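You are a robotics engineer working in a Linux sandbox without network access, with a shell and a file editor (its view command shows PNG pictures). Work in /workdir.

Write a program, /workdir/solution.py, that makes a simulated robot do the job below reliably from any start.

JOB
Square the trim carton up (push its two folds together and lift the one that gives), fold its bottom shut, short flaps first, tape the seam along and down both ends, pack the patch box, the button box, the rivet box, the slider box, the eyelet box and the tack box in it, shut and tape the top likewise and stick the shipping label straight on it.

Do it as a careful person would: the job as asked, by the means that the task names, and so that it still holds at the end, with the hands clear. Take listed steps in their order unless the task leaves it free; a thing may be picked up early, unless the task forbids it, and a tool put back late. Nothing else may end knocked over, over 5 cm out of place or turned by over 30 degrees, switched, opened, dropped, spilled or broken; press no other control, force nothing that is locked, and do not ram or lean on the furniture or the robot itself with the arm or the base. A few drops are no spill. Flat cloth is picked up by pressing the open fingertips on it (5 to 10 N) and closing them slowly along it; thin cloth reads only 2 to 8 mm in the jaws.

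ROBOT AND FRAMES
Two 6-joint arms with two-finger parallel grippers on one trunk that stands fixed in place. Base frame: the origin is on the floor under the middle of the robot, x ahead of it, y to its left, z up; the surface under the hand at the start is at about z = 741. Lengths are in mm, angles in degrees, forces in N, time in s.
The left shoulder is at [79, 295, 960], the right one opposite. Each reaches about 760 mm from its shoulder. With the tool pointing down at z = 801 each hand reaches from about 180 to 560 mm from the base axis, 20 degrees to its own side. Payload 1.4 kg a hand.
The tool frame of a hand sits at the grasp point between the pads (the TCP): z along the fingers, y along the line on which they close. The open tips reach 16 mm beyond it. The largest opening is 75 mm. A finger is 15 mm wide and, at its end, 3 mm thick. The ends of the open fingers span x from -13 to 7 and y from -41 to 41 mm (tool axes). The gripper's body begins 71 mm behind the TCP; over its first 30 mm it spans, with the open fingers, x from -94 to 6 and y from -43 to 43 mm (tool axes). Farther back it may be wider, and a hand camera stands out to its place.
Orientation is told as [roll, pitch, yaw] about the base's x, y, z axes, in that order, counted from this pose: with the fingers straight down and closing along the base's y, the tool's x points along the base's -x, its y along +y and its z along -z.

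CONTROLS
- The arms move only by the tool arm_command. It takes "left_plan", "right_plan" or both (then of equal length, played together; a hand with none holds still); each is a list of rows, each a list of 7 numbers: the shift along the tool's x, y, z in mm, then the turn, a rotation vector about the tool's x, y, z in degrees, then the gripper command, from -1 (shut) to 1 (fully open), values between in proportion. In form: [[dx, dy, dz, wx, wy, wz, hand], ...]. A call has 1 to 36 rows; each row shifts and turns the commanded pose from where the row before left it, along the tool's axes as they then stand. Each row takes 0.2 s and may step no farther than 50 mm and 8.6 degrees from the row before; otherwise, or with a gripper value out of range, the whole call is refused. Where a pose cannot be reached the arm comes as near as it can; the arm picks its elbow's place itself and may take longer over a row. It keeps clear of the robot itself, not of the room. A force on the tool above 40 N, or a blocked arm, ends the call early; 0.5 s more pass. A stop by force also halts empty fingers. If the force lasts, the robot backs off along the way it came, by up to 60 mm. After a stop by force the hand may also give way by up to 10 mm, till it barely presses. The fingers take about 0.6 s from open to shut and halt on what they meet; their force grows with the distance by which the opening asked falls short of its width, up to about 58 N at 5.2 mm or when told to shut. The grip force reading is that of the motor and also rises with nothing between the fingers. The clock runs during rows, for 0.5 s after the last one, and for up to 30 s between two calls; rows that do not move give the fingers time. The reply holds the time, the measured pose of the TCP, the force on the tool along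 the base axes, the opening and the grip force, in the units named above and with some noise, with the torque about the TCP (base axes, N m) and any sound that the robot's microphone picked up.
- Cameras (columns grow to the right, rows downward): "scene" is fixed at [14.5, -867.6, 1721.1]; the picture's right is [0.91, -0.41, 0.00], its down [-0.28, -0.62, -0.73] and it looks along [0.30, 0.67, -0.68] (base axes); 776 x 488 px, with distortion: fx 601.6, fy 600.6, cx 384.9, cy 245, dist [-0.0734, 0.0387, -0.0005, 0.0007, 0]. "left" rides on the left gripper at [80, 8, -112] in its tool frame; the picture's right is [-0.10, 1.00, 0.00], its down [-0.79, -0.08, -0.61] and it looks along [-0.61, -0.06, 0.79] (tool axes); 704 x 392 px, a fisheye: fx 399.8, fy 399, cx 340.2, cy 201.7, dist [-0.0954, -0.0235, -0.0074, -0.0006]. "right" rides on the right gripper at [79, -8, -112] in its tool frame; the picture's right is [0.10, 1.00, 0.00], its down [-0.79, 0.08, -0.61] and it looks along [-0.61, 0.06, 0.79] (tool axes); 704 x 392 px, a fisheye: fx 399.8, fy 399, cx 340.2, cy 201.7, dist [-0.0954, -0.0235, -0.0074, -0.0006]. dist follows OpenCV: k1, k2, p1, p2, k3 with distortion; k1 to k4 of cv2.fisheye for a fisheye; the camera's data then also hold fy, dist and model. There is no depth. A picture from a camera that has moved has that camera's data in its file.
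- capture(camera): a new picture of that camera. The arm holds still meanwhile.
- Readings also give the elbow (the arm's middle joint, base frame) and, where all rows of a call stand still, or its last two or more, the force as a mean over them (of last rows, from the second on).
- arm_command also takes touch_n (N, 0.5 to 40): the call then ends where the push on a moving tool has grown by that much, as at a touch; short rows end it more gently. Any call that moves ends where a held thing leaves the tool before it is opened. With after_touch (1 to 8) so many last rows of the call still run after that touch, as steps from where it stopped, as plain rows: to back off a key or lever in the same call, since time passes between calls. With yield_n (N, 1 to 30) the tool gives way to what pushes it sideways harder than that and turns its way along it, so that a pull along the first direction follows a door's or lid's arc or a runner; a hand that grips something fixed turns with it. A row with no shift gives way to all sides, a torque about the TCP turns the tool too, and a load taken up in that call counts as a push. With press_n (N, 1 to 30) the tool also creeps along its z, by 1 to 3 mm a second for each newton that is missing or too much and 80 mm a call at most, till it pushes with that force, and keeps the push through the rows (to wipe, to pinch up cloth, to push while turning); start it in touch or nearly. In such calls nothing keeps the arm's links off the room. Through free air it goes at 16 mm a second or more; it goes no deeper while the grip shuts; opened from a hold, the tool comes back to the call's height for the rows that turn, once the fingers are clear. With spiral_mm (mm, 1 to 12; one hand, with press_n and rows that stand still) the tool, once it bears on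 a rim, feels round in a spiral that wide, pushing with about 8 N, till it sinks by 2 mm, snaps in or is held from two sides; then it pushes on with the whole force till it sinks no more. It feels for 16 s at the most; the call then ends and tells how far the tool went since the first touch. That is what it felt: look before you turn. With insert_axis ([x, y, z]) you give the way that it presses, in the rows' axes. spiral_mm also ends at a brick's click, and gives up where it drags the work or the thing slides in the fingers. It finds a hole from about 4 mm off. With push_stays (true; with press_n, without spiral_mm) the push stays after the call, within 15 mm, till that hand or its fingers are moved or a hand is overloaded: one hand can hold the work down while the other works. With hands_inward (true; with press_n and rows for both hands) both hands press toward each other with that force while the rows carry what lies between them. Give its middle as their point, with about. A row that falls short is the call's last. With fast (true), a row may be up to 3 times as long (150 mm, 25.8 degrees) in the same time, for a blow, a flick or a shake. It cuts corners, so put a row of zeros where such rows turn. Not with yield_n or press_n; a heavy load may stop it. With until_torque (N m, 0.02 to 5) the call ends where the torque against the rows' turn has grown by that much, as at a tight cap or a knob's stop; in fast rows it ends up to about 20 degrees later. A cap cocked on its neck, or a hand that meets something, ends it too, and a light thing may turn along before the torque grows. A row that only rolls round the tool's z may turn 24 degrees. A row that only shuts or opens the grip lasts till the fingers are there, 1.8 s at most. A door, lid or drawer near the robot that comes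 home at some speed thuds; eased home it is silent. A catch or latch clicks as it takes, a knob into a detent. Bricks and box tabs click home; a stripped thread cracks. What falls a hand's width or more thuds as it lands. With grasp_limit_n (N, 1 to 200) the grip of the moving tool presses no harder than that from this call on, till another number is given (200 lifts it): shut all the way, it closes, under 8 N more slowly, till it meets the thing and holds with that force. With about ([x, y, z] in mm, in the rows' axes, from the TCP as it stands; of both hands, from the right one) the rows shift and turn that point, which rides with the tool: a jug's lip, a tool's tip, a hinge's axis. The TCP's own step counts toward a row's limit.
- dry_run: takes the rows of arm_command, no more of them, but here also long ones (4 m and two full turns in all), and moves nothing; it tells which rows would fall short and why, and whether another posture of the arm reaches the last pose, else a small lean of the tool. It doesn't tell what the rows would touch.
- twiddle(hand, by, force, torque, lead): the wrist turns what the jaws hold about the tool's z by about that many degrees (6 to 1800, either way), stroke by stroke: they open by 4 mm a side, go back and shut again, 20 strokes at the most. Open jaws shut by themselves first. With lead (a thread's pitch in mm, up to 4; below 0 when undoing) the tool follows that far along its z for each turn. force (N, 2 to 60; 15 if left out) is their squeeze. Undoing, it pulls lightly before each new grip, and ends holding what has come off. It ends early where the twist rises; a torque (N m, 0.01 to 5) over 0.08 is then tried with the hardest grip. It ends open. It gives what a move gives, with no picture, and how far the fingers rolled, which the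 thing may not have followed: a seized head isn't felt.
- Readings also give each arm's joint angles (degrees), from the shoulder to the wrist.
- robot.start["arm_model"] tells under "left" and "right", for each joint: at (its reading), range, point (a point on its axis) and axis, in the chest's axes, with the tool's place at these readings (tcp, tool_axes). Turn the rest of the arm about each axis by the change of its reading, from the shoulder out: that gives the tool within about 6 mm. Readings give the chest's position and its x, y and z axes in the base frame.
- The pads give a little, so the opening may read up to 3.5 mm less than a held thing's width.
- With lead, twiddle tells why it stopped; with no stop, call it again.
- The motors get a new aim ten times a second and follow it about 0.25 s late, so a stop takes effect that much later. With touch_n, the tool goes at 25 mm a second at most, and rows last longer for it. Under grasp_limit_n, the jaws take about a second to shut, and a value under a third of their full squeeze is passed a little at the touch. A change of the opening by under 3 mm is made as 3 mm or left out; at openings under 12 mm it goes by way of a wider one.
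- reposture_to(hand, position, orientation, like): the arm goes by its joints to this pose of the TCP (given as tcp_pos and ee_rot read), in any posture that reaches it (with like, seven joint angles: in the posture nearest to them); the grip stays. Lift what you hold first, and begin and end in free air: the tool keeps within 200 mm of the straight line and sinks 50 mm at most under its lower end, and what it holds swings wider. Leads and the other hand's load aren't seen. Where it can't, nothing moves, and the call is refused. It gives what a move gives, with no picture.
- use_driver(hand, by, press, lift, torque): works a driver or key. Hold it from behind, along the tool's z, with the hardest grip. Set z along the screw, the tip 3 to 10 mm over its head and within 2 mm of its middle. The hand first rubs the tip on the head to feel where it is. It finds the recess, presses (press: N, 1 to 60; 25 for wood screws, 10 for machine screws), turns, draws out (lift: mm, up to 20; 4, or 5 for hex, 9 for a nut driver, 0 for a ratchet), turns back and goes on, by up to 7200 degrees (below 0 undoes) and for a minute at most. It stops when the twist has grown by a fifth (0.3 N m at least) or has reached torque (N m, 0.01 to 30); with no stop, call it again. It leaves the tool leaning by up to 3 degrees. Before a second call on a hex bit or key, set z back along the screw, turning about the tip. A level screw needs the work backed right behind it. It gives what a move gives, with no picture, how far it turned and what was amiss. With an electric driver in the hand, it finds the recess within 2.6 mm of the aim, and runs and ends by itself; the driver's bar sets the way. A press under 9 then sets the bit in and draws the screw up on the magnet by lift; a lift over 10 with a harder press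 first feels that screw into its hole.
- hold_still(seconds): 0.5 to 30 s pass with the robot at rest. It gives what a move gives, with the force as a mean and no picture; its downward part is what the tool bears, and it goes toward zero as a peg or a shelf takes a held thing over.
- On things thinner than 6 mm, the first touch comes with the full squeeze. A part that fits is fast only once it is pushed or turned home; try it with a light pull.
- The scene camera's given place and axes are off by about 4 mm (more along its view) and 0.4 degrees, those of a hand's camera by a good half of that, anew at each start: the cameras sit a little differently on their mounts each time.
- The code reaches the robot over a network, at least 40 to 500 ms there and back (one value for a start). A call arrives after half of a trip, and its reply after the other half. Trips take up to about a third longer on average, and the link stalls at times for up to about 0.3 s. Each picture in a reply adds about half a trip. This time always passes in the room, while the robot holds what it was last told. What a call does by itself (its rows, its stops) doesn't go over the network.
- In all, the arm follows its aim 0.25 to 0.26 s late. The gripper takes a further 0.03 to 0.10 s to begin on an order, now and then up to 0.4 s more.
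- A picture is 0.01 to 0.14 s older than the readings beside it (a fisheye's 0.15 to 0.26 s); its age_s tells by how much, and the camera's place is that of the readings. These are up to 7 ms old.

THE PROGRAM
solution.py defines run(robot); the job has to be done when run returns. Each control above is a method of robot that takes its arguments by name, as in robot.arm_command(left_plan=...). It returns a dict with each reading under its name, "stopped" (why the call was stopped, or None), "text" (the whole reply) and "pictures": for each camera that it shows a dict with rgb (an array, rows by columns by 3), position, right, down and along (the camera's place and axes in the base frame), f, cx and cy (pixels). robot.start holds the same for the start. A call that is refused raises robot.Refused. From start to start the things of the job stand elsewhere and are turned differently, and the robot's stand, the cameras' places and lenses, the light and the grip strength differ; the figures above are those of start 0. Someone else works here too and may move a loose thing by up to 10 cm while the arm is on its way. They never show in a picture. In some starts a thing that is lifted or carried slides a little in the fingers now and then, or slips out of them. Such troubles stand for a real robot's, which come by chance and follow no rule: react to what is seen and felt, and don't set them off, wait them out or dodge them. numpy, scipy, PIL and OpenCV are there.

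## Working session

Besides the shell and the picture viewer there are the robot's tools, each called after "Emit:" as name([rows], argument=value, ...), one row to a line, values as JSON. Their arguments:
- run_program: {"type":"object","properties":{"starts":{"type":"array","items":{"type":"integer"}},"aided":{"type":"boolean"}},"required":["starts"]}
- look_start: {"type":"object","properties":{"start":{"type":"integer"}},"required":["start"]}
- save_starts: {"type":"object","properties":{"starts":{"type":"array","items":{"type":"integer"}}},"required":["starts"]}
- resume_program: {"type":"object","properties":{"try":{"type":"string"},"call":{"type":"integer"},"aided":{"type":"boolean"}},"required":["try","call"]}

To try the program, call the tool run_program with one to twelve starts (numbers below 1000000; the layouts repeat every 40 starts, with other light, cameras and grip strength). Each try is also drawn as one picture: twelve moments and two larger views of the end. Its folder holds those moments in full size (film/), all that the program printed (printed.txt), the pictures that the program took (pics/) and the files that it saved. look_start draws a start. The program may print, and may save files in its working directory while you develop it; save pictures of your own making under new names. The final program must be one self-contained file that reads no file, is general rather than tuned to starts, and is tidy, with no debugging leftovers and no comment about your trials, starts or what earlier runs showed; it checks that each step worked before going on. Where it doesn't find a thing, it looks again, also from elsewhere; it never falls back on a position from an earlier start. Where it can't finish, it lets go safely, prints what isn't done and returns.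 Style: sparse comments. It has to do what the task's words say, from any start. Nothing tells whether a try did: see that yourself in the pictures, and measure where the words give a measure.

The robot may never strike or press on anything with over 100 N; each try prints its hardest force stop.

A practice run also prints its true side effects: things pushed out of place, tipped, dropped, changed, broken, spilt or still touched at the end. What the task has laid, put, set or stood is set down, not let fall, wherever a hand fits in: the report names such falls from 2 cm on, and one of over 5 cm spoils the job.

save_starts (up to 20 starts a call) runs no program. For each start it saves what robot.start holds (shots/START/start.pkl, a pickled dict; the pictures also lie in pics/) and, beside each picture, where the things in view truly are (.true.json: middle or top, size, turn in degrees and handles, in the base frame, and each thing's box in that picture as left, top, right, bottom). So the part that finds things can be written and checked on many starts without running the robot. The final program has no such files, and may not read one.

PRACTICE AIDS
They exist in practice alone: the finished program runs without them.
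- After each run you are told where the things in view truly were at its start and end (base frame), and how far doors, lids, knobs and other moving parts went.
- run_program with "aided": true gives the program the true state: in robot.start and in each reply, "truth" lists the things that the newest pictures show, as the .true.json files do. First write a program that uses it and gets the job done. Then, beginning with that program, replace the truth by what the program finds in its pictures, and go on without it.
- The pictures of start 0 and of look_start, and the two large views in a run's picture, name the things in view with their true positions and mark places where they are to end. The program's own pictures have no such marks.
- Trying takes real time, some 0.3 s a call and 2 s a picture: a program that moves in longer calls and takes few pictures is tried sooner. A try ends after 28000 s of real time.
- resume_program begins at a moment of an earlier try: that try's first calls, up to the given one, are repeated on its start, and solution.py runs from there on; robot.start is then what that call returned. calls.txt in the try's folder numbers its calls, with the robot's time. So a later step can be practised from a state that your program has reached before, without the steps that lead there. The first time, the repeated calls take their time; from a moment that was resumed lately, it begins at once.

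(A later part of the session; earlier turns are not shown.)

View /workdir/tmp/m.png

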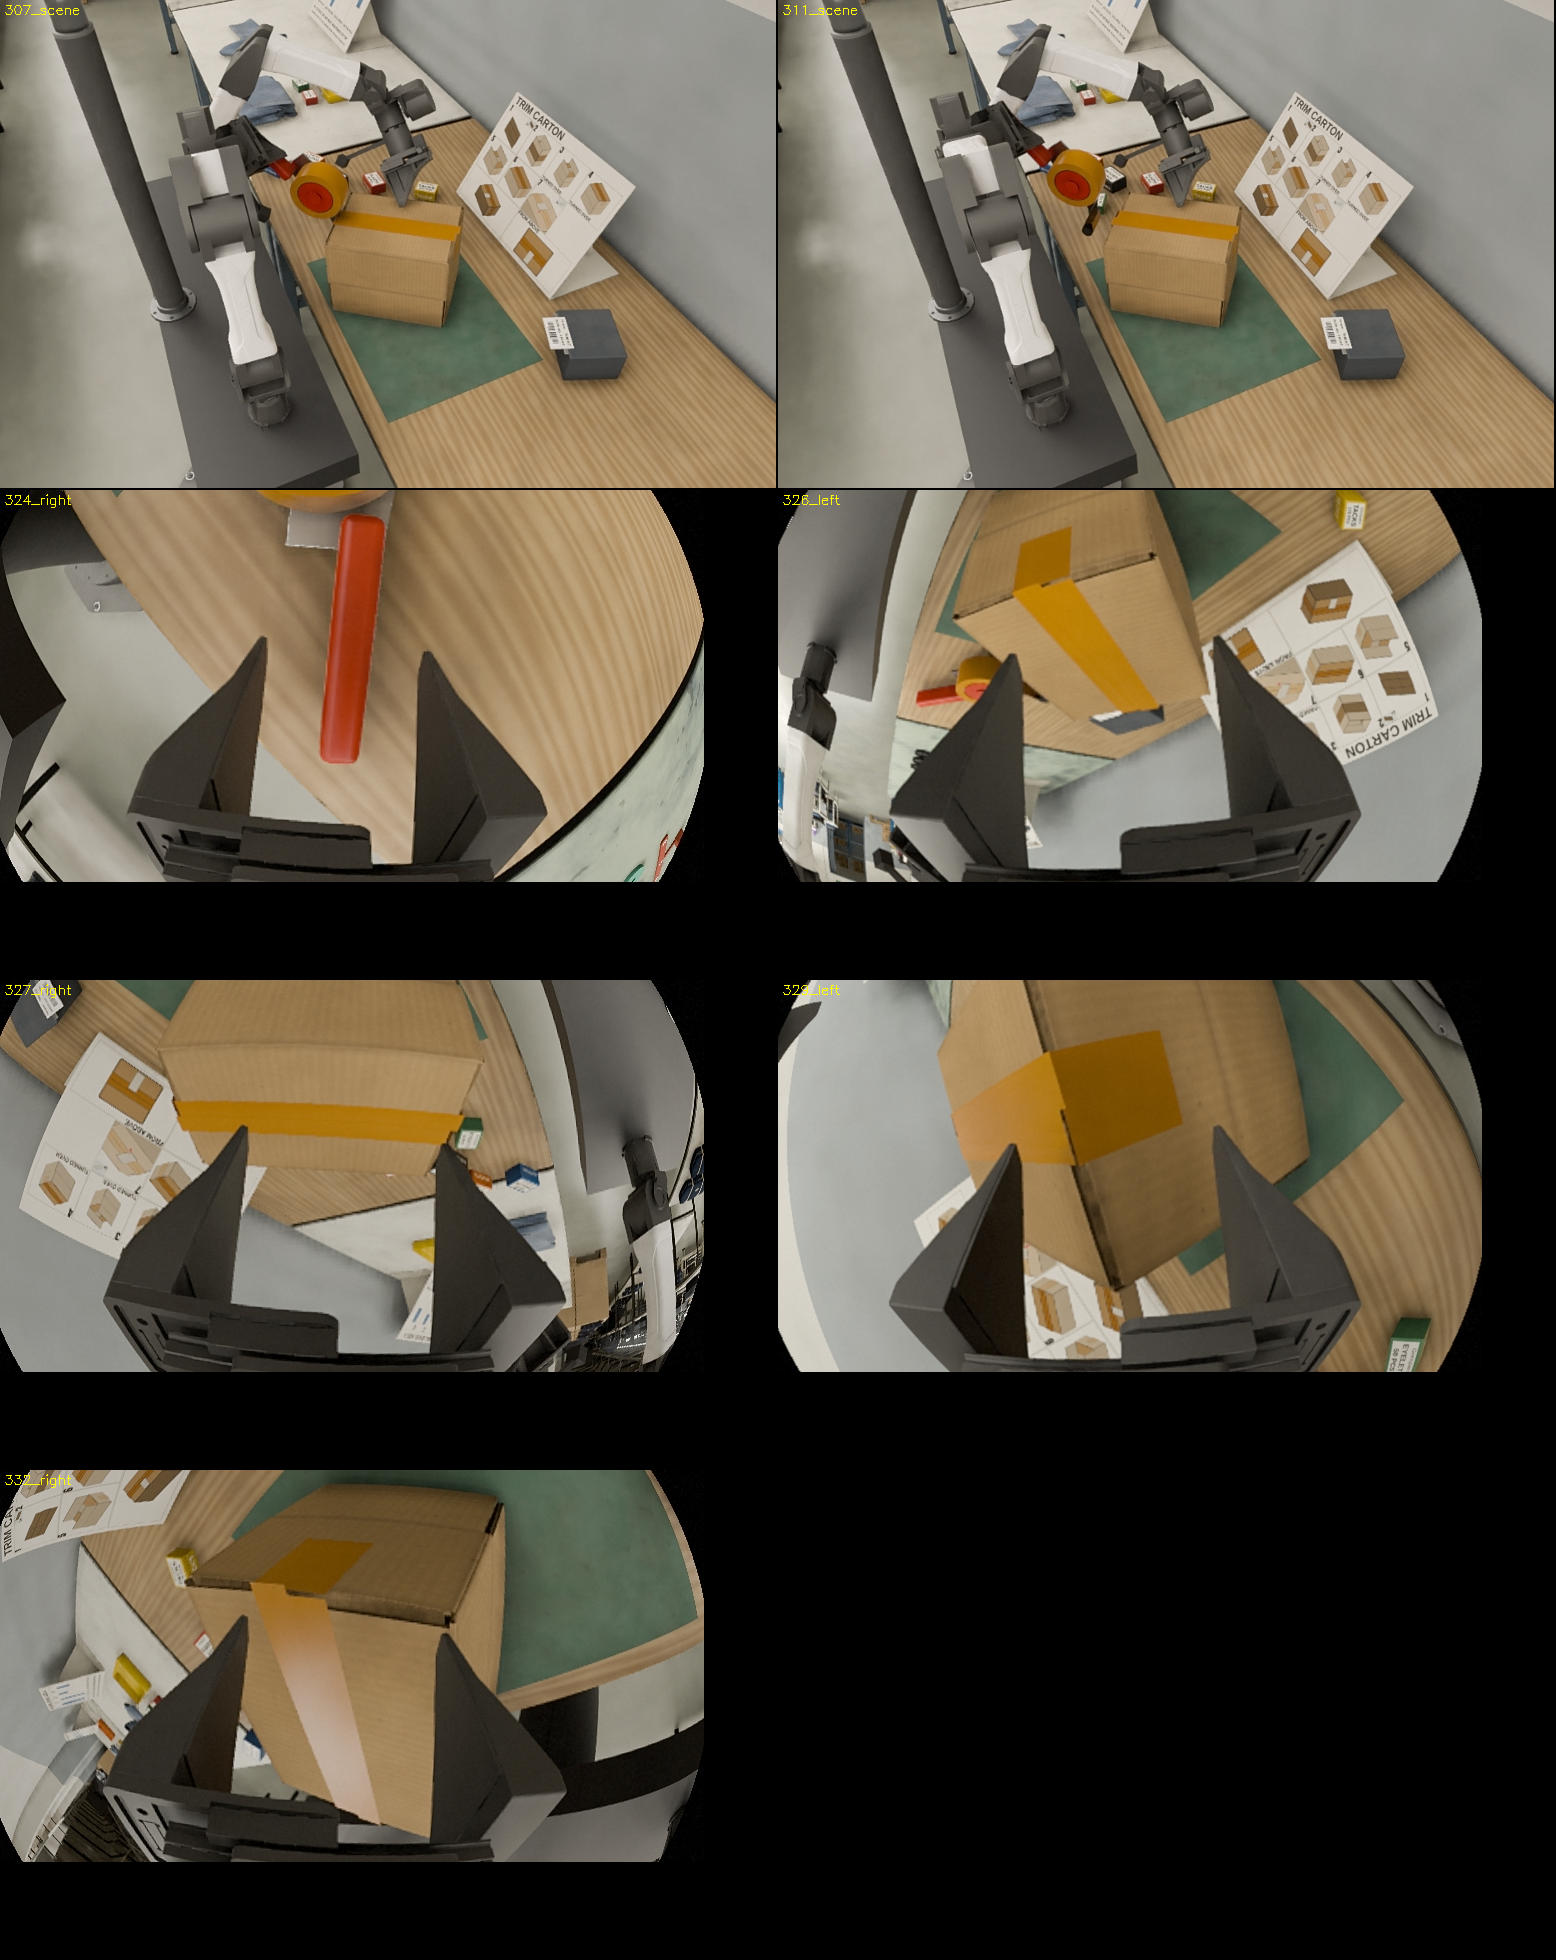

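```bash
cd /workdir && sed -n 70,92p runs/076_start3/log.txt | cut -c1-170; sed -n 84,100p runs/076_start14/log.txt | cut -c1-170; sed -n 58,72p runs/076_start18/log.txt | cut -c1-170; grep -h "STOP" runs/*/log.txt | cut -c1-200 | sed 's/#[0-9]*//' | sort | uniq -c | sort -rn | head -30
```

```text
#153 fold 15 extra 1.8
#154 fold 28 extra 0.8
#155 fold 40 extra 0.1
#156 fold 58 extra 0.0
#157 fold 75 extra 0.0
#158 fold 90 extra 0.0
#159 fold 105 extra 0.0
#160 fold 120 extra 0.0
#161 fold 135 extra 0.0
#162 fold 146 extra 0.0
#163 fold 158 extra 0.0
#165 fold 0 extra 0.3
#166 fold 15 extra 0.2
#167 fold 28 extra 0.6
#168 fold 40 extra 0.0
#169 fold 58 extra 0.0
#170 fold 75 extra 0.0
#171 fold 90 extra 0.0
  STOP #172 stopped in row 2 (right hand): the held thing left the tool; the commanded pose is now the measured one
FAILED #172 Lost('a held thing slipped out of the fingers') fold_short_flaps:1102>fold:1093>go:403>play:385
#182 fold 90 extra 0.0
#183 fold 105 extra 0.0
#184 fold 120 extra 0.0
#185 fold 135 extra 0.0
#186 fold 146 extra 0.0
#187 fold 158 extra 0.0
#189 fold 0 extra 0.3
#190 fold 15 extra 0.3
#191 fold 28 extra 0.7
#192 fold 40 extra 0.4
#193 fold 58 extra 0.0
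#194 fold 75 extra 0.0
#195 fold 90 extra 0.0
  STOP #196 stopped in row 2 (right hand): the held thing left the tool; the commanded pose is now the measured one
FAILED #196 Lost('a held thing slipped out of the fingers') fold_short_flaps:1102>fold:1093>go:403>play:385
   #131 C 432,-15,829 yaw 2 up 0,-100,0 sh 83 fl 0,0,0,0|0,0,0,0  off 2,0,-1 2
#131 clamp [9. 8.] ((-1, 65), (-1, 70))
#134 carry | l 390,114,919 F 1,-9,1 | r 408,-140,926 F -1,9,0
#135 carry | l 378,116,892 F 1,-10,-1 | r 387,-137,891 F -1,10,-1
   #139 C 377,-10,877 yaw 3 up 0,0,100 sh 84 fl 0,0,0,0|0,0,0,0  off -3,0,1 3
== 3 stand it bottom up: call 139, t=259 (real 46)
#139 regrip at [ 354.7 -575.3  769. ] 45
   gun 403,-533,769 -4.0 0 0,0,0
#147 gun w 21.8
  STOP #148 stopped in row 5 (right hand): the held thing left the tool; the commanded pose is now the measured one
FAILED #148 Lost('a held thing slipped out of the fingers') ready_gun:1163>put_gun:1134>travel:486>play:385
      2   STOP  stopped in row 4 (right hand): the arm was blocked; the commanded pose is now the measured one
      2   STOP  stopped in row 2 (right hand): the held thing left the tool; the commanded pose is now the measured one
      1   STOP  stopped in row 9 (right hand): the force on the tool passed its limit at 40 N (the readings are from after the stop); the commanded pose is now the me
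      1   STOP  stopped in row 8 (left hand): the held thing left the tool; the commanded pose is now the measured one
      1   STOP  stopped in row 7 (left hand): the held thing left the tool; the commanded pose is now the measured one
      1   STOP  stopped in row 6 (left hand): the held thing left the tool; the commanded pose is now the measured one
      1   STOP  stopped in row 5 (right hand): the held thing left the tool; the commanded pose is now the measured one
      1   STOP  stopped in row 4 (right hand): the force on the tool passed its limit at 53 N (the readings are from after the stop); the commanded pose is now the me
      1   STOP  stopped in row 4 (left hand): the held thing left the tool; the commanded pose is now the measured one
      1   STOP  stopped in row 3 (right hand): the force on the tool passed its limit at 42 N (the readings are from after the stop); the commanded pose is now the me
      1   STOP  stopped in row 3 (left hand): the force on the tool passed its limit at 43 N (the readings are from after the stop); the commanded pose is now the mea
      1   STOP  stopped in row 3 (left hand): the force on the tool passed its limit at 40 N (the readings are from after the stop); the commanded pose is now the mea
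      1   STOP  stopped in row 2 (left hand): the held thing left the tool; the commanded pose is now the measured one
      1   STOP  stopped in row 11 (right hand): the held thing left the tool; the commanded pose is now the measured one
```

```bash
cd /workdir && cat > t3.py <<'E'
def run(robot):
    job = mkjob(robot); a = job.arms; C = job.carton
    def show(tag):
        print(tag, *["%s pos %s sentoff %s F %s" % (s, I(a.reading(s)[0]), I(a.sent[s][0] - a.reading(s)[0]), I(a.last[s + "_force"])) for s in SIDES])
    show("start")
    pose, tip = fingertip_on_flap(C, 3, 105, 60, 28, 73, 14)
    n = -C.hinge(3)[1] * cos(101) - EZ * sin(101)
    sent = dict(a.sent)
    try:
        a.go(step=9, left=a.cmd["left"], right=a.bend("right", pose, -EZ * 7.2, tip))
    except Lost as e:
        print(a.last["text"]); print({k: v for k, v in a.last.items() if k not in ("text", "truth", "pictures")})
    show("after")
    a.last = REC.arm_command(left_plan=[[0,0,0,0,0,0,a.grip["left"]]] * 5, right_plan=[[0,0,0,0,0,0,a.grip["right"]]] * 5)
    show("still")
    a.last = REC.arm_command(left_plan=[[0,0,-0.5,0,0,0,a.grip["left"]]] * 2, right_plan=[[0,0,0.5,0,0,0,a.grip["right"]]] * 2)
    show("small")
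E
python3 mk.py t3.py 076_start3 171
```

```text
resume 076_start3 171
mock ok, 5 s (cpu 0)
```

Emit:
resume_program(try="076_start3", call=171, aided=true)

```text
start 3: the program ran to its end; ended at 364 s after 3 calls; force stops 0; side effects: tc carton left bottom is still touched; tc carton right bottom is still touched; picture: runs/078_start3/film.png
truly, at the start (base frame, mm): trim carton middle [462.0, -82.0, 743.0], turned -87.0 degrees; patch box middle [710.0, 221.0, 758.0], turned -60.0 degrees; trim carton inside top [417.0, -84.0, 829.0], turned -87.0 degrees; button box middle [416.0, 364.0, 757.0], turned 39.0 degrees; rivet box middle [369.0, 121.0, 755.0], turned -10.0 degrees; slider box middle [369.0, 206.0, 755.0], turned -163.0 degrees; eyelet box middle [551.0, 203.0, 754.0], turned 8.0 degrees; tack box middle [584.0, 285.0, 754.0], turned -96.0 degrees; shipping label middle [643.0, -463.0, 815.0], turned -63.0 degrees; trim carton front bottom flap middle [368.0, -87.0, 743.0], turned to 0.0 degrees (shut 90.0, open 0.0); trim carton left bottom flap middle [370.0, -52.0, 750.0], turned to 0.0 degrees (shut 90.0, open 0.0); trim carton back bottom flap middle [377.0, -257.0, 753.0], turned to 0.0 degrees (shut 90.0, open 0.0); trim carton left wall middle [460.0, -47.0, 750.0], turned to 2.0 degrees (shut 90.0, open 0.0); trim carton back wall middle [471.0, -252.0, 753.0], turned to 178.0 degrees (shut 90.0, open 0.0); trim carton left top flap middle [550.0, -42.0, 750.0], turned to 0.0 degrees (shut 90.0, open 0.0); trim carton front top flap middle [556.0, -77.0, 743.0], turned to 0.0 degrees (shut 90.0, open 0.0)
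truly, at the end (base frame, mm): trim carton middle [288.0, -16.0, 876.0], turned -90.0 degrees; patch box middle [710.0, 221.0, 758.0], turned -60.0 degrees; trim carton inside top [375.0, -16.0, 922.0], turned -90.0 degrees; button box middle [416.0, 364.0, 757.0], turned 39.0 degrees; rivet box middle [330.0, 421.0, 755.0], turned -30.0 degrees; slider box middle [513.0, 402.0, 755.0], turned 105.0 degrees; eyelet box middle [490.0, 301.0, 754.0], turned 105.0 degrees; tack box middle [584.0, 285.0, 754.0], turned -96.0 degrees; shipping label middle [643.0, -463.0, 815.0], turned -63.0 degrees; trim carton right wall middle [374.0, -141.0, 877.0], turned to 87.9 degrees (shut 90.0, open 0.0); trim carton right bottom flap middle [376.0, -108.0, 896.0], turned to 130.5 degrees (shut 90.0, open 0.0); trim carton left bottom flap middle [374.0, 59.0, 925.0], turned to 88.7 degrees (shut 90.0, open 0.0); trim carton left wall middle [376.0, 102.0, 877.0], turned to 87.9 degrees (shut 90.0, open 0.0); trim carton right top flap middle [375.0, -141.0, 787.0], turned to -0.0 degrees (shut 90.0, open 0.0); trim carton left top flap middle [377.0, 102.0, 787.0], turned to 0.3 degrees (shut 90.0, open 0.0); trim carton back wall middle [462.0, -23.0, 877.0], turned to 92.1 degrees (shut 90.0, open 0.0)
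truly, parts that move: trim carton front bottom flap turns from 90 (shut) to 0 (open) degrees: 0 at the start, 0 to 0.1 on the way, 0.1 at the end; trim carton left bottom flap turns from 90 (shut) to 0 (open) degrees: 0 at the start, 0 to 88.7 on the way, 88.7 at the end; trim carton back bottom flap turns from 90 (shut) to 0 (open) degrees: 0 at the start, -1.9 to 0 on the way, -1.4 at the end; trim carton left wall turns from 90 (shut) to 0 (open) degrees: 2 at the start, 2 to 135 on the way, 87.9 at the end; trim carton back wall turns from 90 (shut) to 0 (open) degrees: 178 at the start, 45 to 178 on the way, 92.1 at the end; trim carton left top flap turns from 90 (shut) to 0 (open) degrees: 0 at the start, 0 to 0.3 on the way, 0.3 at the end; trim carton front top flap turns from 90 (shut) to 0 (open) degrees: 0 at the start, 0 to 0.7 on the way, 0.6 at the end; trim carton back top flap turns from 90 (shut) to 0 (open) degrees: 0 at the start, 0 to 0.4 on the way, 0.4 at the end
```

```bash
cd /workdir && cat runs/078_start3/log.txt | cut -c1-900
```

```text
start left pos 370,88,924 sentoff -10,19,-22 F 0,-2,4 right pos 371,-129,869 sentoff -2,-4,-3 F 0,0,0
after left pos 370,88,924 sentoff -10,19,-22 F -1,-1,4 right pos 368,-125,882 sentoff -2,-5,0 F 1,1,-1
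still left pos 370,88,924 sentoff -10,19,-22 F -1,-2,4 right pos 368,-125,882 sentoff -2,-5,0 F 1,2,0
small left pos 370,88,924 sentoff -10,19,-22 F -1,-3,4 right pos 368,-125,882 sentoff -2,-5,0 F 4,2,1
```

```bash
cd /workdir && python3 - <<'E'
import sys; sys.path.insert(0,'tmp')
from ed import *
between('t3.py','    pose, tip = fingertip','    except Lost','''    try:
        pl, tl = fingertip_on_flap(C, 1, 105, 60, 28, 73, 14); pr, tr = fingertip_on_flap(C, 3, 158, 60, 12, 28, 14)
        a.go(step=9, left=a.bend("left", pl, -EZ * 420 / 60 / sin(105), tl), right=a.bend("right", pr, -EZ * 140 / 60 / sin(158), tr))
''')
E
python3 mk.py t3.py 076_start3 171
```

```text
resume 076_start3 171
mock ok, 4 s (cpu 0)
```

Emit:
resume_program(try="076_start3", call=171, aided=true)

```text
start 3: the program ran to its end; ended at 364 s after 3 calls; force stops 0; side effects: tc carton right is still touched; tc carton left bottom is still touched; tc carton right bottom is still touched; picture: runs/079_start3/film.png
truly, at the start (base frame, mm): trim carton middle [462.0, -82.0, 743.0], turned -87.0 degrees; patch box middle [710.0, 221.0, 758.0], turned -60.0 degrees; trim carton inside top [417.0, -84.0, 829.0], turned -87.0 degrees; button box middle [416.0, 364.0, 757.0], turned 39.0 degrees; rivet box middle [369.0, 121.0, 755.0], turned -10.0 degrees; slider box middle [369.0, 206.0, 755.0], turned -163.0 degrees; eyelet box middle [551.0, 203.0, 754.0], turned 8.0 degrees; tack box middle [584.0, 285.0, 754.0], turned -96.0 degrees; shipping label middle [643.0, -463.0, 815.0], turned -63.0 degrees; trim carton front bottom flap middle [368.0, -87.0, 743.0], turned to 0.0 degrees (shut 90.0, open 0.0); trim carton left bottom flap middle [370.0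, -52.0, 750.0], turned to 0.0 degrees (shut 90.0, open 0.0); trim carton back bottom flap middle [377.0, -257.0, 753.0], turned to 0.0 degrees (shut 90.0, open 0.0); trim carton left wall middle [460.0, -47.0, 750.0], turned to 2.0 degrees (shut 90.0, open 0.0); trim carton back wall middle [471.0, -252.0, 753.0], turned to 178.0 degrees (shut 90.0, open 0.0); trim carton left top flap middle [550.0, -42.0, 750.0], turned to 0.0 degrees (shut 90.0, open 0.0); trim carton front top flap middle [556.0, -77.0, 743.0], turned to 0.0 degrees (shut 90.0, open 0.0)
truly, at the end (base frame, mm): trim carton middle [289.0, -16.0, 876.0], turned -90.0 degrees; patch box middle [710.0, 221.0, 758.0], turned -60.0 degrees; button box middle [416.0, 364.0, 757.0], turned 39.0 degrees; rivet box middle [330.0, 421.0, 755.0], turned -30.0 degrees; slider box middle [513.0, 402.0, 755.0], turned 105.0 degrees; eyelet box middle [490.0, 301.0, 754.0], turned 105.0 degrees; tack box middle [584.0, 285.0, 754.0], turned -96.0 degrees; shipping label middle [643.0, -463.0, 815.0], turned -63.0 degrees; trim carton right wall middle [375.0, -141.0, 877.0], turned to 87.9 degrees (shut 90.0, open 0.0); trim carton right bottom flap middle [375.0, -127.0, 883.0], turned to 160.6 degrees (shut 90.0, open 0.0); trim carton left bottom flap middle [374.0, 60.0, 917.0], turned to 99.0 degrees (shut 90.0, open 0.0); trim carton left wall middle [376.0, 102.0, 877.0], turned to 87.9 degrees (shut 90.0, open 0.0); trim carton right top flap middle [375.0, -141.0, 787.0], turned to -0.0 degrees (shut 90.0, open 0.0); trim carton left top flap middle [377.0, 102.0, 787.0], turned to 0.3 degrees (shut 90.0, open 0.0); trim carton back wall middle [462.0, -23.0, 877.0], turned to 92.1 degrees (shut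 90.0, open 0.0); trim carton front bottom flap middle [288.0, -16.0, 970.0], turned to 0.1 degrees (shut 90.0, open 0.0)
truly, parts that move: trim carton front bottom flap turns from 90 (shut) to 0 (open) degrees: 0 at the start, 0 to 0.1 on the way, 0.1 at the end; trim carton left bottom flap turns from 90 (shut) to 0 (open) degrees: 0 at the start, 0 to 99.1 on the way, 99 at the end; trim carton back bottom flap turns from 90 (shut) to 0 (open) degrees: 0 at the start, 0 to 0 on the way, 0 at the end; trim carton left wall turns from 90 (shut) to 0 (open) degrees: 2 at the start, 2 to 87.9 on the way, 87.9 at the end; trim carton back wall turns from 90 (shut) to 0 (open) degrees: 178 at the start, 92.1 to 178 on the way, 92.1 at the end; trim carton left top flap turns from 90 (shut) to 0 (open) degrees: 0 at the start, 0 to 0.3 on the way, 0.3 at the end; trim carton front top flap turns from 90 (shut) to 0 (open) degrees: 0 at the start, 0 to 0 on the way, 0 at the end; trim carton right wall turns from 90 (shut) to 0 (open) degrees: 87.8 at the start, 87.8 to 87.9 on the way, 87.9 at the end
```

```bash
cd /workdir && cat runs/079_start3/log.txt | cut -c1-900
```

```text
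start left pos 370,88,924 sentoff -10,19,-22 F 0,-2,4 right pos 371,-129,869 sentoff -2,-4,-3 F 0,0,0
  STOP #172 stopped in row 2 (right hand): the held thing left the tool; the commanded pose is now the measured one
time_s: 360.6
left_tcp_pos: [371.2, 83.7, 914.4]
left_ee_rot: [-31.5, -15.0, 4.2]
left_force: [-0.6, -0.6, 1.6]
left_torque: [-0.13, -0.02, -0.02]
left_grip_width: 75.1
left_finger_force: 0.1
left_joint angles: [22.6, 10.3, 0.0, 114.8, 27.3, 68.5, 27.9]
left_elbow: [122.1, 274.0, 1220.0]
right_tcp_pos: [370.9, -129.1, 869.6]
right_ee_rot: [10.6, -13.5, -1.9]
right_force: [0.0, 0.0, 0.0]
right_torque: [0.04, 0.0, 0.05]
right_grip_width: 28.1
right_finger_force: 2.0
right_joint angles: [24.0, 16.1, 0.0, 111.9, 35.3, 86.2, 25.2]
right_elbow: [145.0, -262.1, 1214.0]
left joints allow a turn about the tool's z of: [150.0, -90.0]
right joints allow a turn about the tool's z of: [90.0, -150.0]
chest position: [0.1, 0.0, 960.1]
chest axes: [[1.0, 0.0, 0.0], [0.0, 1.0, 0.0], [0.0, 0.0, 1.0]]
stopped in row 2 (right hand): the held thing left the tool; the commanded pose is now the measured one
{'stopped': 'stopped in row 2 (right hand): the held thing left the tool; the commanded pose is now the measured one', 'time_s': 360.6, 'left_tcp_pos': [371.2, 83.7, 914.4], 'left_ee_rot': [-31.5, -15.0, 4.2], 'left_force': [-0.6, -0.6, 1.6], 'left_torque': [-0.13, -0.02, -0.02], 'left_grip_width': 75.1, 'left_finger_force': 0.1, 'left_joint angles': [22.6, 10.3, 0.0, 114.8, 27.3, 68.5, 27.9], 'left_elbow': [122.1, 274.0, 1220.0], 'right_tcp_pos': [370.9, -129.1, 869.6], 'right_ee_rot': [10.6, -13.5, -1.9], 'right_force': [0.0, 0.0, 0.0], 'right_torque': [0.04, 0.0, 0.05], 'right_grip_width': 28.1, 'right_finger_force': 2.0, 'right_joint angles': [24.0, 16.1, 0.0, 111.9, 35.3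, 86.2, 25.2], 'right_elbow': [145.0, -262.1, 1214.0], "left joints allow a turn about the tool's z of": [150.0, -90.0], "right joints allow a turn about the tool's z of": [90.0, -150.0], 'chest position': [0.1, 0.0,
after left pos 371,84,914 sentoff 0,0,0 F -1,-1,2 right pos 371,-129,870 sentoff 0,0,0 F 0,0,0
still left pos 371,84,914 sentoff 0,0,0 F -1,0,1 right pos 371,-129,870 sentoff 0,0,0 F 0,0,0
small left pos 371,84,914 sentoff 0,0,0 F 0,0,1 right pos 371,-129,870 sentoff 0,0,0 F -1,0,0
```

```bash
cd /workdir && grep -H -E "lost:|moved" runs/*/log.txt | cut -c1-150 | head -40; echo; grep -H -E "^   (gun|.* box off)" runs/*/log.txt | awk '{print}' | python3 -c "
import sys,re
for l in sys.stdin:
    m=re.search(r'off (-?\d+),(-?\d+)',l) or re.search(r' (-?\d+),(-?\d+),-?\d+$',l)
    if m and abs(int(m[1]))+abs(int(m[2]))>14: print(l.strip()[:130])
"; echo; grep -H -E "^   #[0-9]+ C .* off " runs/*/log.txt | python3 -c "
import sys,re
n=0
for l in sys.stdin:
    n+=1
    m=re.search(r'off (-?\d+),(-?\d+)',l)
    if m and abs(int(m[1]))+abs(int(m[2]))>24: print(l.strip()[:150])
print(n)
"; ls runs | sed 's/.*start//' | sort -n | uniq -c | tr '\n' ' '
```

```text
runs/058_start0/log.txt:#65 lost: the button box is not in the fingers
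runs/059_start12/log.txt:#79 lost: a held thing slipped out of the fingers
runs/068_start12/log.txt:#463 lost: a held thing slipped out of the fingers
runs/068_start12/log.txt:#475 lost: a held thing slipped out of the fingers
runs/076_start14/log.txt:#51 lost: the rivet box is not in the fingers

runs/057_start5/log.txt:   tack box off 264,-124,0 19 tilt 0
runs/059_start0/log.txt:   eyelet box off -8,-14,0 0 tilt 90
runs/059_start12/log.txt:   eyelet box off 8,8,0 1 tilt 0
runs/059_start12/log.txt:   gun 467,-656,769 3.0 0 33,6,0
runs/060_start12/log.txt:   gun 467,-656,769 3.0 0 33,6,0
runs/060_start7/log.txt:   gun 415,-614,769 6.0 0 49,-39,0

runs/056_start0/log.txt:   #144 C 377,42,830 yaw -1 up 0,-100,0 sh 86 fl 0,0,0,0|0,0,0,0  off -28,20,-1 -4
runs/056_start3/log.txt:   #129 C 384,-27,830 yaw -3 up 0,-100,0 sh 89 fl 0,0,0,0|0,0,0,0  off -25,23,-1 -5
runs/057_start1/log.txt:   #125 C 339,-27,830 yaw -1 up 0,-100,0 sh 87 fl 0,0,0,0|0,1,0,0  off -37,17,-1 2
runs/057_start2/log.txt:   #122 C 353,34,830 yaw -2 up 0,-100,0 sh 88 fl 0,0,0,0|0,0,0,0  off -12,29,-1 1
runs/057_start3/log.txt:   #122 C 386,-32,830 yaw -3 up 0,-100,0 sh 89 fl 0,0,0,0|0,0,0,0  off -21,23,-1 -5
runs/057_start5/log.txt:   #113 C 352,52,819 yaw -4 up 0,-100,0 sh 60 fl 0,0,0,0|0,0,0,0  off -21,46,-11 -4
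runs/058_start0/log.txt:   #156 C 405,-77,830 yaw 3 up 0,-100,0 sh 88 fl 0,0,0,0|0,0,0,0  off -2,-61,0 1
runs/058_start0/log.txt:   #230 C 444,10,877 yaw 48 up 0,0,100 sh 89 fl 37,85,8,87|0,0,0,0  off 42,41,0 -2
runs/058_start1/log.txt:   #102 C 329,-113,749 yaw -7 up -1,-100,1 sh 2 fl 0,0,0,0|0,0,0,0  off -14,-95,-81 -0
runs/058_start18/log.txt:   #116 C 373,-43,749 yaw 2 up -1,-100,-1 sh 2 fl 0,0,0,0|0,0,0,0  off 2,-72,-81 -0
runs/058_start5/log.txt:   #110 C 401,52,749 yaw 3 up 0,-100,-1 sh 3 fl 0,0,0,0|0,0,0,0  off 7,54,-80 3
runs/058_start7/log.txt:   #146 C 380,46,748 yaw 0 up 0,-100,-1 sh 2 fl 0,0,0,0|0,0,0,0  off -27,79,-82 3
runs/059_start0/log.txt:   #278 C 448,17,877 yaw 49 up 0,0,100 sh 88 fl 33,91,5,91|0,1,1,0  off 45,50,0 -1
runs/059_start1/log.txt:   #133 C 348,-7,830 yaw -6 up 0,-100,0 sh 88 fl 0,0,0,0|0,0,0,0  off -8,-20,-1 1
runs/059_start10/log.txt:   #172 C 408,-87,748 yaw -0 up 0,-100,0 sh 2 fl 0,0,0,0|0,0,0,0  off -2,-32,-67 -1
runs/059_start10/log.txt:   #233 C 386,-147,808 yaw -2 up 1,-100,0 sh 48 fl 0,0,0,0|0,0,0,0  off -18,-7,-7 -1
runs/059_start12/log.txt:   #324 C 441,-17,877 yaw 48 up 0,0,100 sh 88 fl 36,94,7,94|0,0,-1,0  off 37,45,0 -2
runs/059_start18/log.txt:   #147 C 325,2,830 yaw 0 up 0,-100,0 sh 88 fl 0,0,0,0|0,1,0,0  off -5,-20,0 0
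runs/059_start5/log.txt:   #235 C 447,20,877 yaw 49 up 0,0,100 sh 88 fl 38,94,7,93|0,1,0,0  off 41,42,0 -2
runs/059_start7/log.txt:   #277 C 444,-7,877 yaw 51 up 0,0,100 sh 88 fl 32,97,7,97|0,1,1,0  off 42,53,0 1
runs/060_start12/log.txt:   #175 C 359,3,830 yaw 5 up 0,-100,0 sh 87 fl 0,0,0,0|0,0,0,0  off -6,-26,-1 1
runs/060_start12/log.txt:   #222 C 461,-20,877 yaw 65 up 0,0,100 sh 63 fl 0,1,1,1|0,0,0,0  off 87,-10,0 62
runs/060_start5/log.txt:   #171 C 380,-62,877 yaw 50 up 0,0,100 sh 88 fl 5,93,52,92|0,0,0,0  off -28,-39,0 0
runs/060_start7/log.txt:   #288 C 582,-236,877 yaw 70 up 0,-93,37 sh 88 fl 53,92,4,92|5,1,-2,0  off 163,-178,-1 19
runs/061_start12/log.txt:   #261 C 454,-22,877 yaw 58 up 0,0,100 sh 63 fl 0,1,0,1|0,0,0,0  off 80,-13,0 55
runs/061_start12/log.txt:   #312 C 380,14,877 yaw 68 up 0,0,100 sh 63 fl 1,-1,1,1|0,0,2,0  off -25,69,0 19
runs/064_start12/log.txt:   #326 C 304,-27,877 yaw 17 up 0,-1,100 sh 70 fl 0,1,0,1|0,0,0,0  off -29,1,0 15
runs/076_start14/log.txt:   #144 C 308,-8,830 yaw 1 up 0,-100,0 sh 87 fl 0,0,0,0|0,0,0,0  off -4,-21,-1 0
runs/076_start18/log.txt:   #123 C 325,11,830 yaw 1 up 0,-100,0 sh 87 fl 0,0,0,0|0,0,0,0  off -4,-22,-1 0
runs/076_start5/log.txt:   #94 C 391,18,830 yaw 2 up 0,-100,0 sh 88 fl 0,0,0,0|0,0,0,0  off -4,-23,0 1
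204
     12 0       4 1       1 2       8 3       5 5      55 7       1 9       1 10      12 12       1 14       1 15       7 18 
```

```bash
cd /workdir && sed -n 1,22p runs/076_start14/log.txt | cut -c1-150; sed -n 40,56p runs/076_start14/calls.txt; python3 - <<'E'
import sys; sys.path.insert(0,'tmp')
from lib import *
for f in sorted(glob.glob('runs/076_start14/see_0[3-7]*')):
    k,v,a=load(f); print(f, {n:(t['centre'],t['yaw']) for c in v for n,t in c.truth.items() if n=='rivet box'})
E
ls runs/076_start18 runs/076_start18/film
```

```text
#30 calibration: 5409 pairs, median miss 0.55 px
   gun 343,-657,769 -2.0 0 None
== 0 look the table over: call 30, t=45 (real 69)
#30 shift button box left (1, -1, 0, 0) from [408. 261.] to [450. 440.] room 30
   button box off 0,0,0 0 tilt 0
#40 picked button box (1, -1, 0, 0) w 44.4 44.4
   button box off 3,1,0 0 tilt 0
#45 shift rivet box left (1, -1, 0, 0) from [432. 160.] to [470. 300.] room 28
   rivet box off 0,0,0 0 tilt 0
#51 lost: the rivet box is not in the fingers
   search rivet box ([478.0, 135.0, 755.0], 0)
#54 shift rivet box left (1, -1, 0, 0) from [478. 135.] to [470. 300.] room 28
   rivet box off 0,0,0 -0 tilt 0
#63 picked rivet box (1, -1, 0, 0) w 41.7 41.7
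   rivet box off 2,2,0 0 tilt 0
#68 shift eyelet box left (1, 1, 42, 15) from [572. -55.] to [330. 440.] room 18
   eyelet box off 0,0,0 0 tilt 1
#75 picked eyelet box (1, 1, 42, 15) w 40.2 39.6
   eyelet box off 3,2,0 13 tilt 0
#80 shift patch box left (1, -1, 15, 0) from [576. 189.] to [530. 380.] room 20
   patch box off 0,0,0 0 tilt 0
#89 picked patch box (1, -1, 15, 0) w 48.9 48.9
40 68.2 s arm_command
41 73.3 s arm_command
42 74.5 s arm_command
43 76.0 s arm_command
44 77.6 s arm_command
45 77.7 s capture
46 83.6 s arm_command
47 83.7 s capture
48 85.2 s arm_command
49 86.5 s arm_command
50 92.3 s arm_command
51 93.6 s arm_command
52 94.6 s arm_command
53 97.5 s arm_command
54 97.6 s capture
55 100.5 s arm_command
56 100.6 s capture
runs/076_start14/see_030_survey.pkl {'rivet box': ([432.0, 160.0, 755.0], 122.0)}
runs/076_start14/see_033_box.pkl {'rivet box': ([432.0, 160.0, 755.0], 122.0)}
runs/076_start14/see_045_box.pkl {'rivet box': ([432.0, 160.0, 755.0], 122.0)}
runs/076_start14/see_047_box.pkl {'rivet box': ([432.0, 160.0, 755.0], 122.0)}
runs/076_start14/see_054_search.pkl {'rivet box': ([478.0, 135.0, 755.0], 125.0)}
runs/076_start14/see_056_box.pkl {'rivet box': ([478.0, 135.0, 755.0], 125.0)}
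runs/076_start14/see_068_box.pkl {'rivet box': ([472.0, 302.0, 755.0], -120.0)}
runs/076_start14/see_070_box.pkl {'rivet box': ([472.0, 302.0, 755.0], -120.0)}
runs/076_start18:
calls.txt
film
film.png
log.txt
pics
printed.txt
see_030_survey.pkl
see_033_box.pkl
see_045_box.pkl
see_047_box.pkl
see_059_box.pkl
see_061_box.pkl
see_073_box.pkl
see_086_carton.pkl
see_108_carton.pkl
see_123_carton.pkl
see_131_carton.pkl
see_139_carton.pkl
see_141_gun.pkl
solution.py
state.txt

runs/076_start18/film:
00_0s.png
01_22s.png
02_42s.png
03_68s.png
04_86s.png
05_105s.png
06_118s.png
07_149s.png
08_176s.png
09_210s.png
10_248s.png
11_274s.png
```

View /workdir/runs/076_start18/film.png

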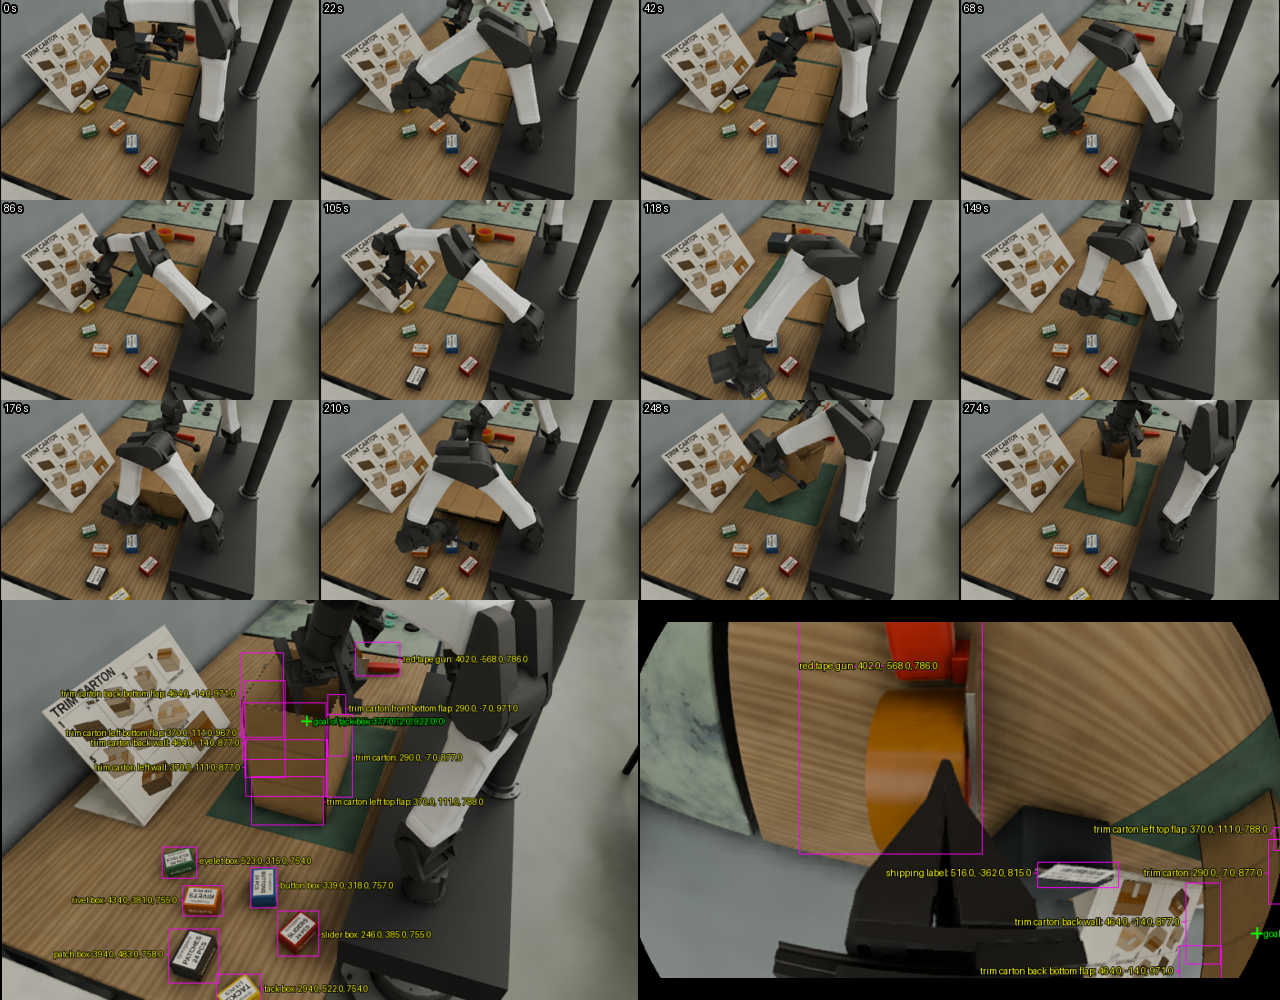

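```bash
cd /workdir && python3 - <<'E'
import sys; sys.path.insert(0,'tmp')
from ed import *
between('src/b_arms.py','        for first in range(0, max(map(len, paths.values())), 36):','    def go(self','''        first = 0
        while first < max(map(len, paths.values())):
            plans = {s + "_plan": [] for s in paths}
            for s, path in paths.items():
                for (p, R), (*pose, grip) in zip(orders[s][first:first + 36], path[first:first + 36]):
                    p0, R0 = self.sent[s]
                    row = np.r_[R0.T @ (p - p0), rotvec(R0.T @ R)]
                    row *= min(1, 49.5 / (norm(row[:3]) + 1e-9), 8.5 / (norm(row[3:]) + 1e-9)) * (norm(row) > 0.2)
                    plans[s + "_plan"].append([*row.tolist(), float(np.clip(grip, SHUT, OPEN))])
                    self.sent[s] = p0 + R0 @ row[:3], R0 @ from_rotvec(row[3:])
                    self.cmd[s], self.grip[s] = tuple(pose), grip
            self.last = self.robot.arm_command(**plans, **options)
            stopped = self.last["stopped"] or ("held back" if "would meet" in self.last["text"] else "")
            if stopped:
                self.sent.update({s: self.reading(s) for s in SIDES if s in paths or s in stopped})
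                self.correct(self.error)
            slipped = re.search(r"row (\\d+) \\((\\w+) hand\\): the held thing left", stopped)
            for s, width in self.holds.items():
                if width is not None and (self.width(s) < width - 7 or slipped and slipped[2] == s):
                    self.release(s)
                    raise Lost("a held thing slipped out of the fingers")
            if stopped and not slipped:
                return stopped
            first += max(int(slipped[1]) - 1, 0) if slipped else 36
        return None

    def release(self, s):
        self.holds[s], self.load[s], self.weight[s] = None, np.zeros((0, 4)), (0.0, np.zeros(3))

''')
sub('src/b_arms.py','''        self.load = {s: np.zeros((0, 4)) for s in SIDES}
        self.weight = {s: (0.0, np.zeros(3)) for s in SIDES}
''','''        self.holds, self.load, self.weight = {}, {}, {}
        for s in SIDES:
            self.release(s)
''')
sub('src/a_math.py','import math\n','import math\nimport re\n')
sub('devlib.py','(d, a.error, a.weight, a.load, a.room, a.slack))','(d, a.error, a.weight, a.load, a.room, a.slack, a.holds))')
sub('devlib.py','d, a.error, a.weight, a.load, a.room, a.slack = pickle.loads(base64.b64decode(text));','d, a.error, a.weight, a.load, a.room, a.slack, *more = pickle.loads(base64.b64decode(text)); a.holds.update(*more);')
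E
cat > t3.py <<'E'
def run(robot):
    job = mkjob(robot); a = job.arms; a.holds["right"] = 21.8
    try:
        job.put_gun((V(354.7, -575.3, 769), rz(45)))
    except Lost as e:
        print(a.last["text"][-300:], a.last.get("heard"), a.pose("right")[0])
    for k in range(3):
        a.picture("right"); print(REC.cur.get("red tape gun")); a.last = REC.hold_still(seconds=1)
    a.travel(right=V(*SEARCH[1]), grip=OPEN, still=2); keep("note", [a.picture("right")]); print(REC.cur.get("red tape gun"))
    a.travel(right=V(*SEARCH[0]), grip=OPEN, still=2); keep("note", [a.picture("right")]); print(REC.cur.get("red tape gun"))
E
python3 mk.py t3.py 076_start18 147
```

```text
resume 076_start18 147
mock ok, 9 s (cpu 0)
```

Emit:
resume_program(try="076_start18", call=147, aided=true)

```text
start 18: the program ran to its end; ended at 294 s after 16 calls; force stops 0; side effects: none; picture: runs/080_start18/film.png
truly, at the start (base frame, mm): trim carton middle [313.0, 43.0, 743.0], turned -87.0 degrees; patch box middle [592.0, 93.0, 758.0], turned -125.0 degrees; trim carton inside top [268.0, 41.0, 829.0], turned -87.0 degrees; button box middle [339.0, 318.0, 757.0], turned 113.0 degrees; rivet box middle [425.0, 262.0, 755.0], turned 68.0 degrees; slider box middle [246.0, 385.0, 755.0], turned -112.0 degrees; eyelet box middle [523.0, 315.0, 754.0], turned -140.0 degrees; tack box middle [605.0, 199.0, 754.0], turned 75.0 degrees; shipping label middle [516.0, -362.0, 815.0], turned -82.0 degrees; trim carton back bottom flap middle [227.0, -132.0, 753.0], turned to 0.0 degrees (shut 90.0, open 0.0); trim carton back wall middle [321.0, -127.0, 753.0], turned to 178.0 degrees (shut 90.0, open 0.0); trim carton front bottom flap middle [219.0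, 38.0, 743.0], turned to 0.0 degrees (shut 90.0, open 0.0); trim carton left bottom flap middle [221.0, 73.0, 750.0], turned to 0.0 degrees (shut 90.0, open 0.0); trim carton left wall middle [311.0, 78.0, 750.0], turned to 2.0 degrees (shut 90.0, open 0.0); trim carton back top flap middle [415.0, -123.0, 753.0], turned to 0.0 degrees (shut 90.0, open 0.0); trim carton front top flap middle [407.0, 47.0, 743.0], turned to 0.0 degrees (shut 90.0, open 0.0)
truly, at the end (base frame, mm): trim carton middle [290.0, -7.0, 877.0], turned -87.0 degrees; patch box middle [394.0, 483.0, 758.0], turned -88.0 degrees; trim carton inside top [377.0, -2.0, 922.0], turned -87.0 degrees; button box middle [339.0, 318.0, 757.0], turned 113.0 degrees; rivet box middle [434.0, 381.0, 755.0], turned 15.0 degrees; slider box middle [246.0, 385.0, 755.0], turned -112.0 degrees; eyelet box middle [523.0, 315.0, 754.0], turned -140.0 degrees; tack box middle [294.0, 522.0, 754.0], turned 60.0 degrees; shipping label middle [516.0, -362.0, 815.0], turned -82.0 degrees; trim carton left bottom flap middle [370.0, 111.0, 967.0], turned to 0.0 degrees (shut 90.0, open 0.0); trim carton front bottom flap middle [290.0, -7.0, 971.0], turned to 0.2 degrees (shut 90.0, open 0.0); trim carton right bottom flap middle [384.0, -132.0, 967.0], turned to -0.0 degrees (shut 90.0, open 0.0); trim carton left wall middle [370.0, 111.0, 877.0], turned to 84.3 degrees (shut 90.0, open 0.0); trim carton right wall middle [384.0, -132.0, 877.0], turned to 84.3 degrees (shut 90.0, open 0.0); trim carton back bottom flap middle [464.0, -14.0, 971.0], turned to 0.0 degrees (shut 90.0, open 0.0); trim carton left top flap middle [370.0, 111.0, 788.0], turned to 0.0 degrees (shut 90.0, open 0.0)
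truly, parts that move: trim carton back bottom flap turns from 90 (shut) to 0 (open) degrees: 0 at the start, 0 to 0 on the way, 0 at the end; trim carton back wall turns from 90 (shut) to 0 (open) degrees: 178 at the start, 45 to 178 on the way, 95.7 at the end; trim carton front bottom flap turns from 90 (shut) to 0 (open) degrees: 0 at the start, 0 to 0.2 on the way, 0.2 at the end; trim carton left bottom flap turns from 90 (shut) to 0 (open) degrees: 0 at the start, 0 to 0 on the way, 0 at the end; trim carton left wall turns from 90 (shut) to 0 (open) degrees: 2 at the start, 2 to 135 on the way, 84.3 at the end; trim carton back top flap turns from 90 (shut) to 0 (open) degrees: 0 at the start, 0 to 0.4 on the way, 0.1 at the end; trim carton front top flap turns from 90 (shut) to 0 (open) degrees: 0 at the start, 0 to 1 on the way, 1 at the end; trim carton left top flap turns from 90 (shut) to 0 (open) degrees: 0 at the start, 0 to 0 on the way, 0 at the end
```

```bash
cd /workdir && cat runs/080_start18/log.txt | cut -c1-500; python3 vw.py 80 2 0.9
```

```text
   gun 357,-585,769 45.0 0 2,-10,0
{'name': 'red tape gun', 'centre': [366.0, -552.0, 769.0], 'size': [307.0, 125.0, 58.0], 'yaw': 45.0, 'tilt': 0, 'foot_top_z': [740.0, 798.0], 'handles': [[311.0, -631.0, 769.0]]}
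{'name': 'red tape gun', 'centre': [366.0, -552.0, 769.0], 'size': [307.0, 125.0, 58.0], 'yaw': 45.0, 'tilt': 0, 'foot_top_z': [740.0, 798.0], 'handles': [[311.0, -631.0, 769.0]]}
{'name': 'red tape gun', 'centre': [366.0, -552.0, 769.0], 'size': [307.0, 125.0, 58.0], 'yaw': 45.0, 'tilt': 0, 'foot_top_z': [740.0, 798.0], 'handles': [[311.0, -631.0, 769.0]]}
None
None
```

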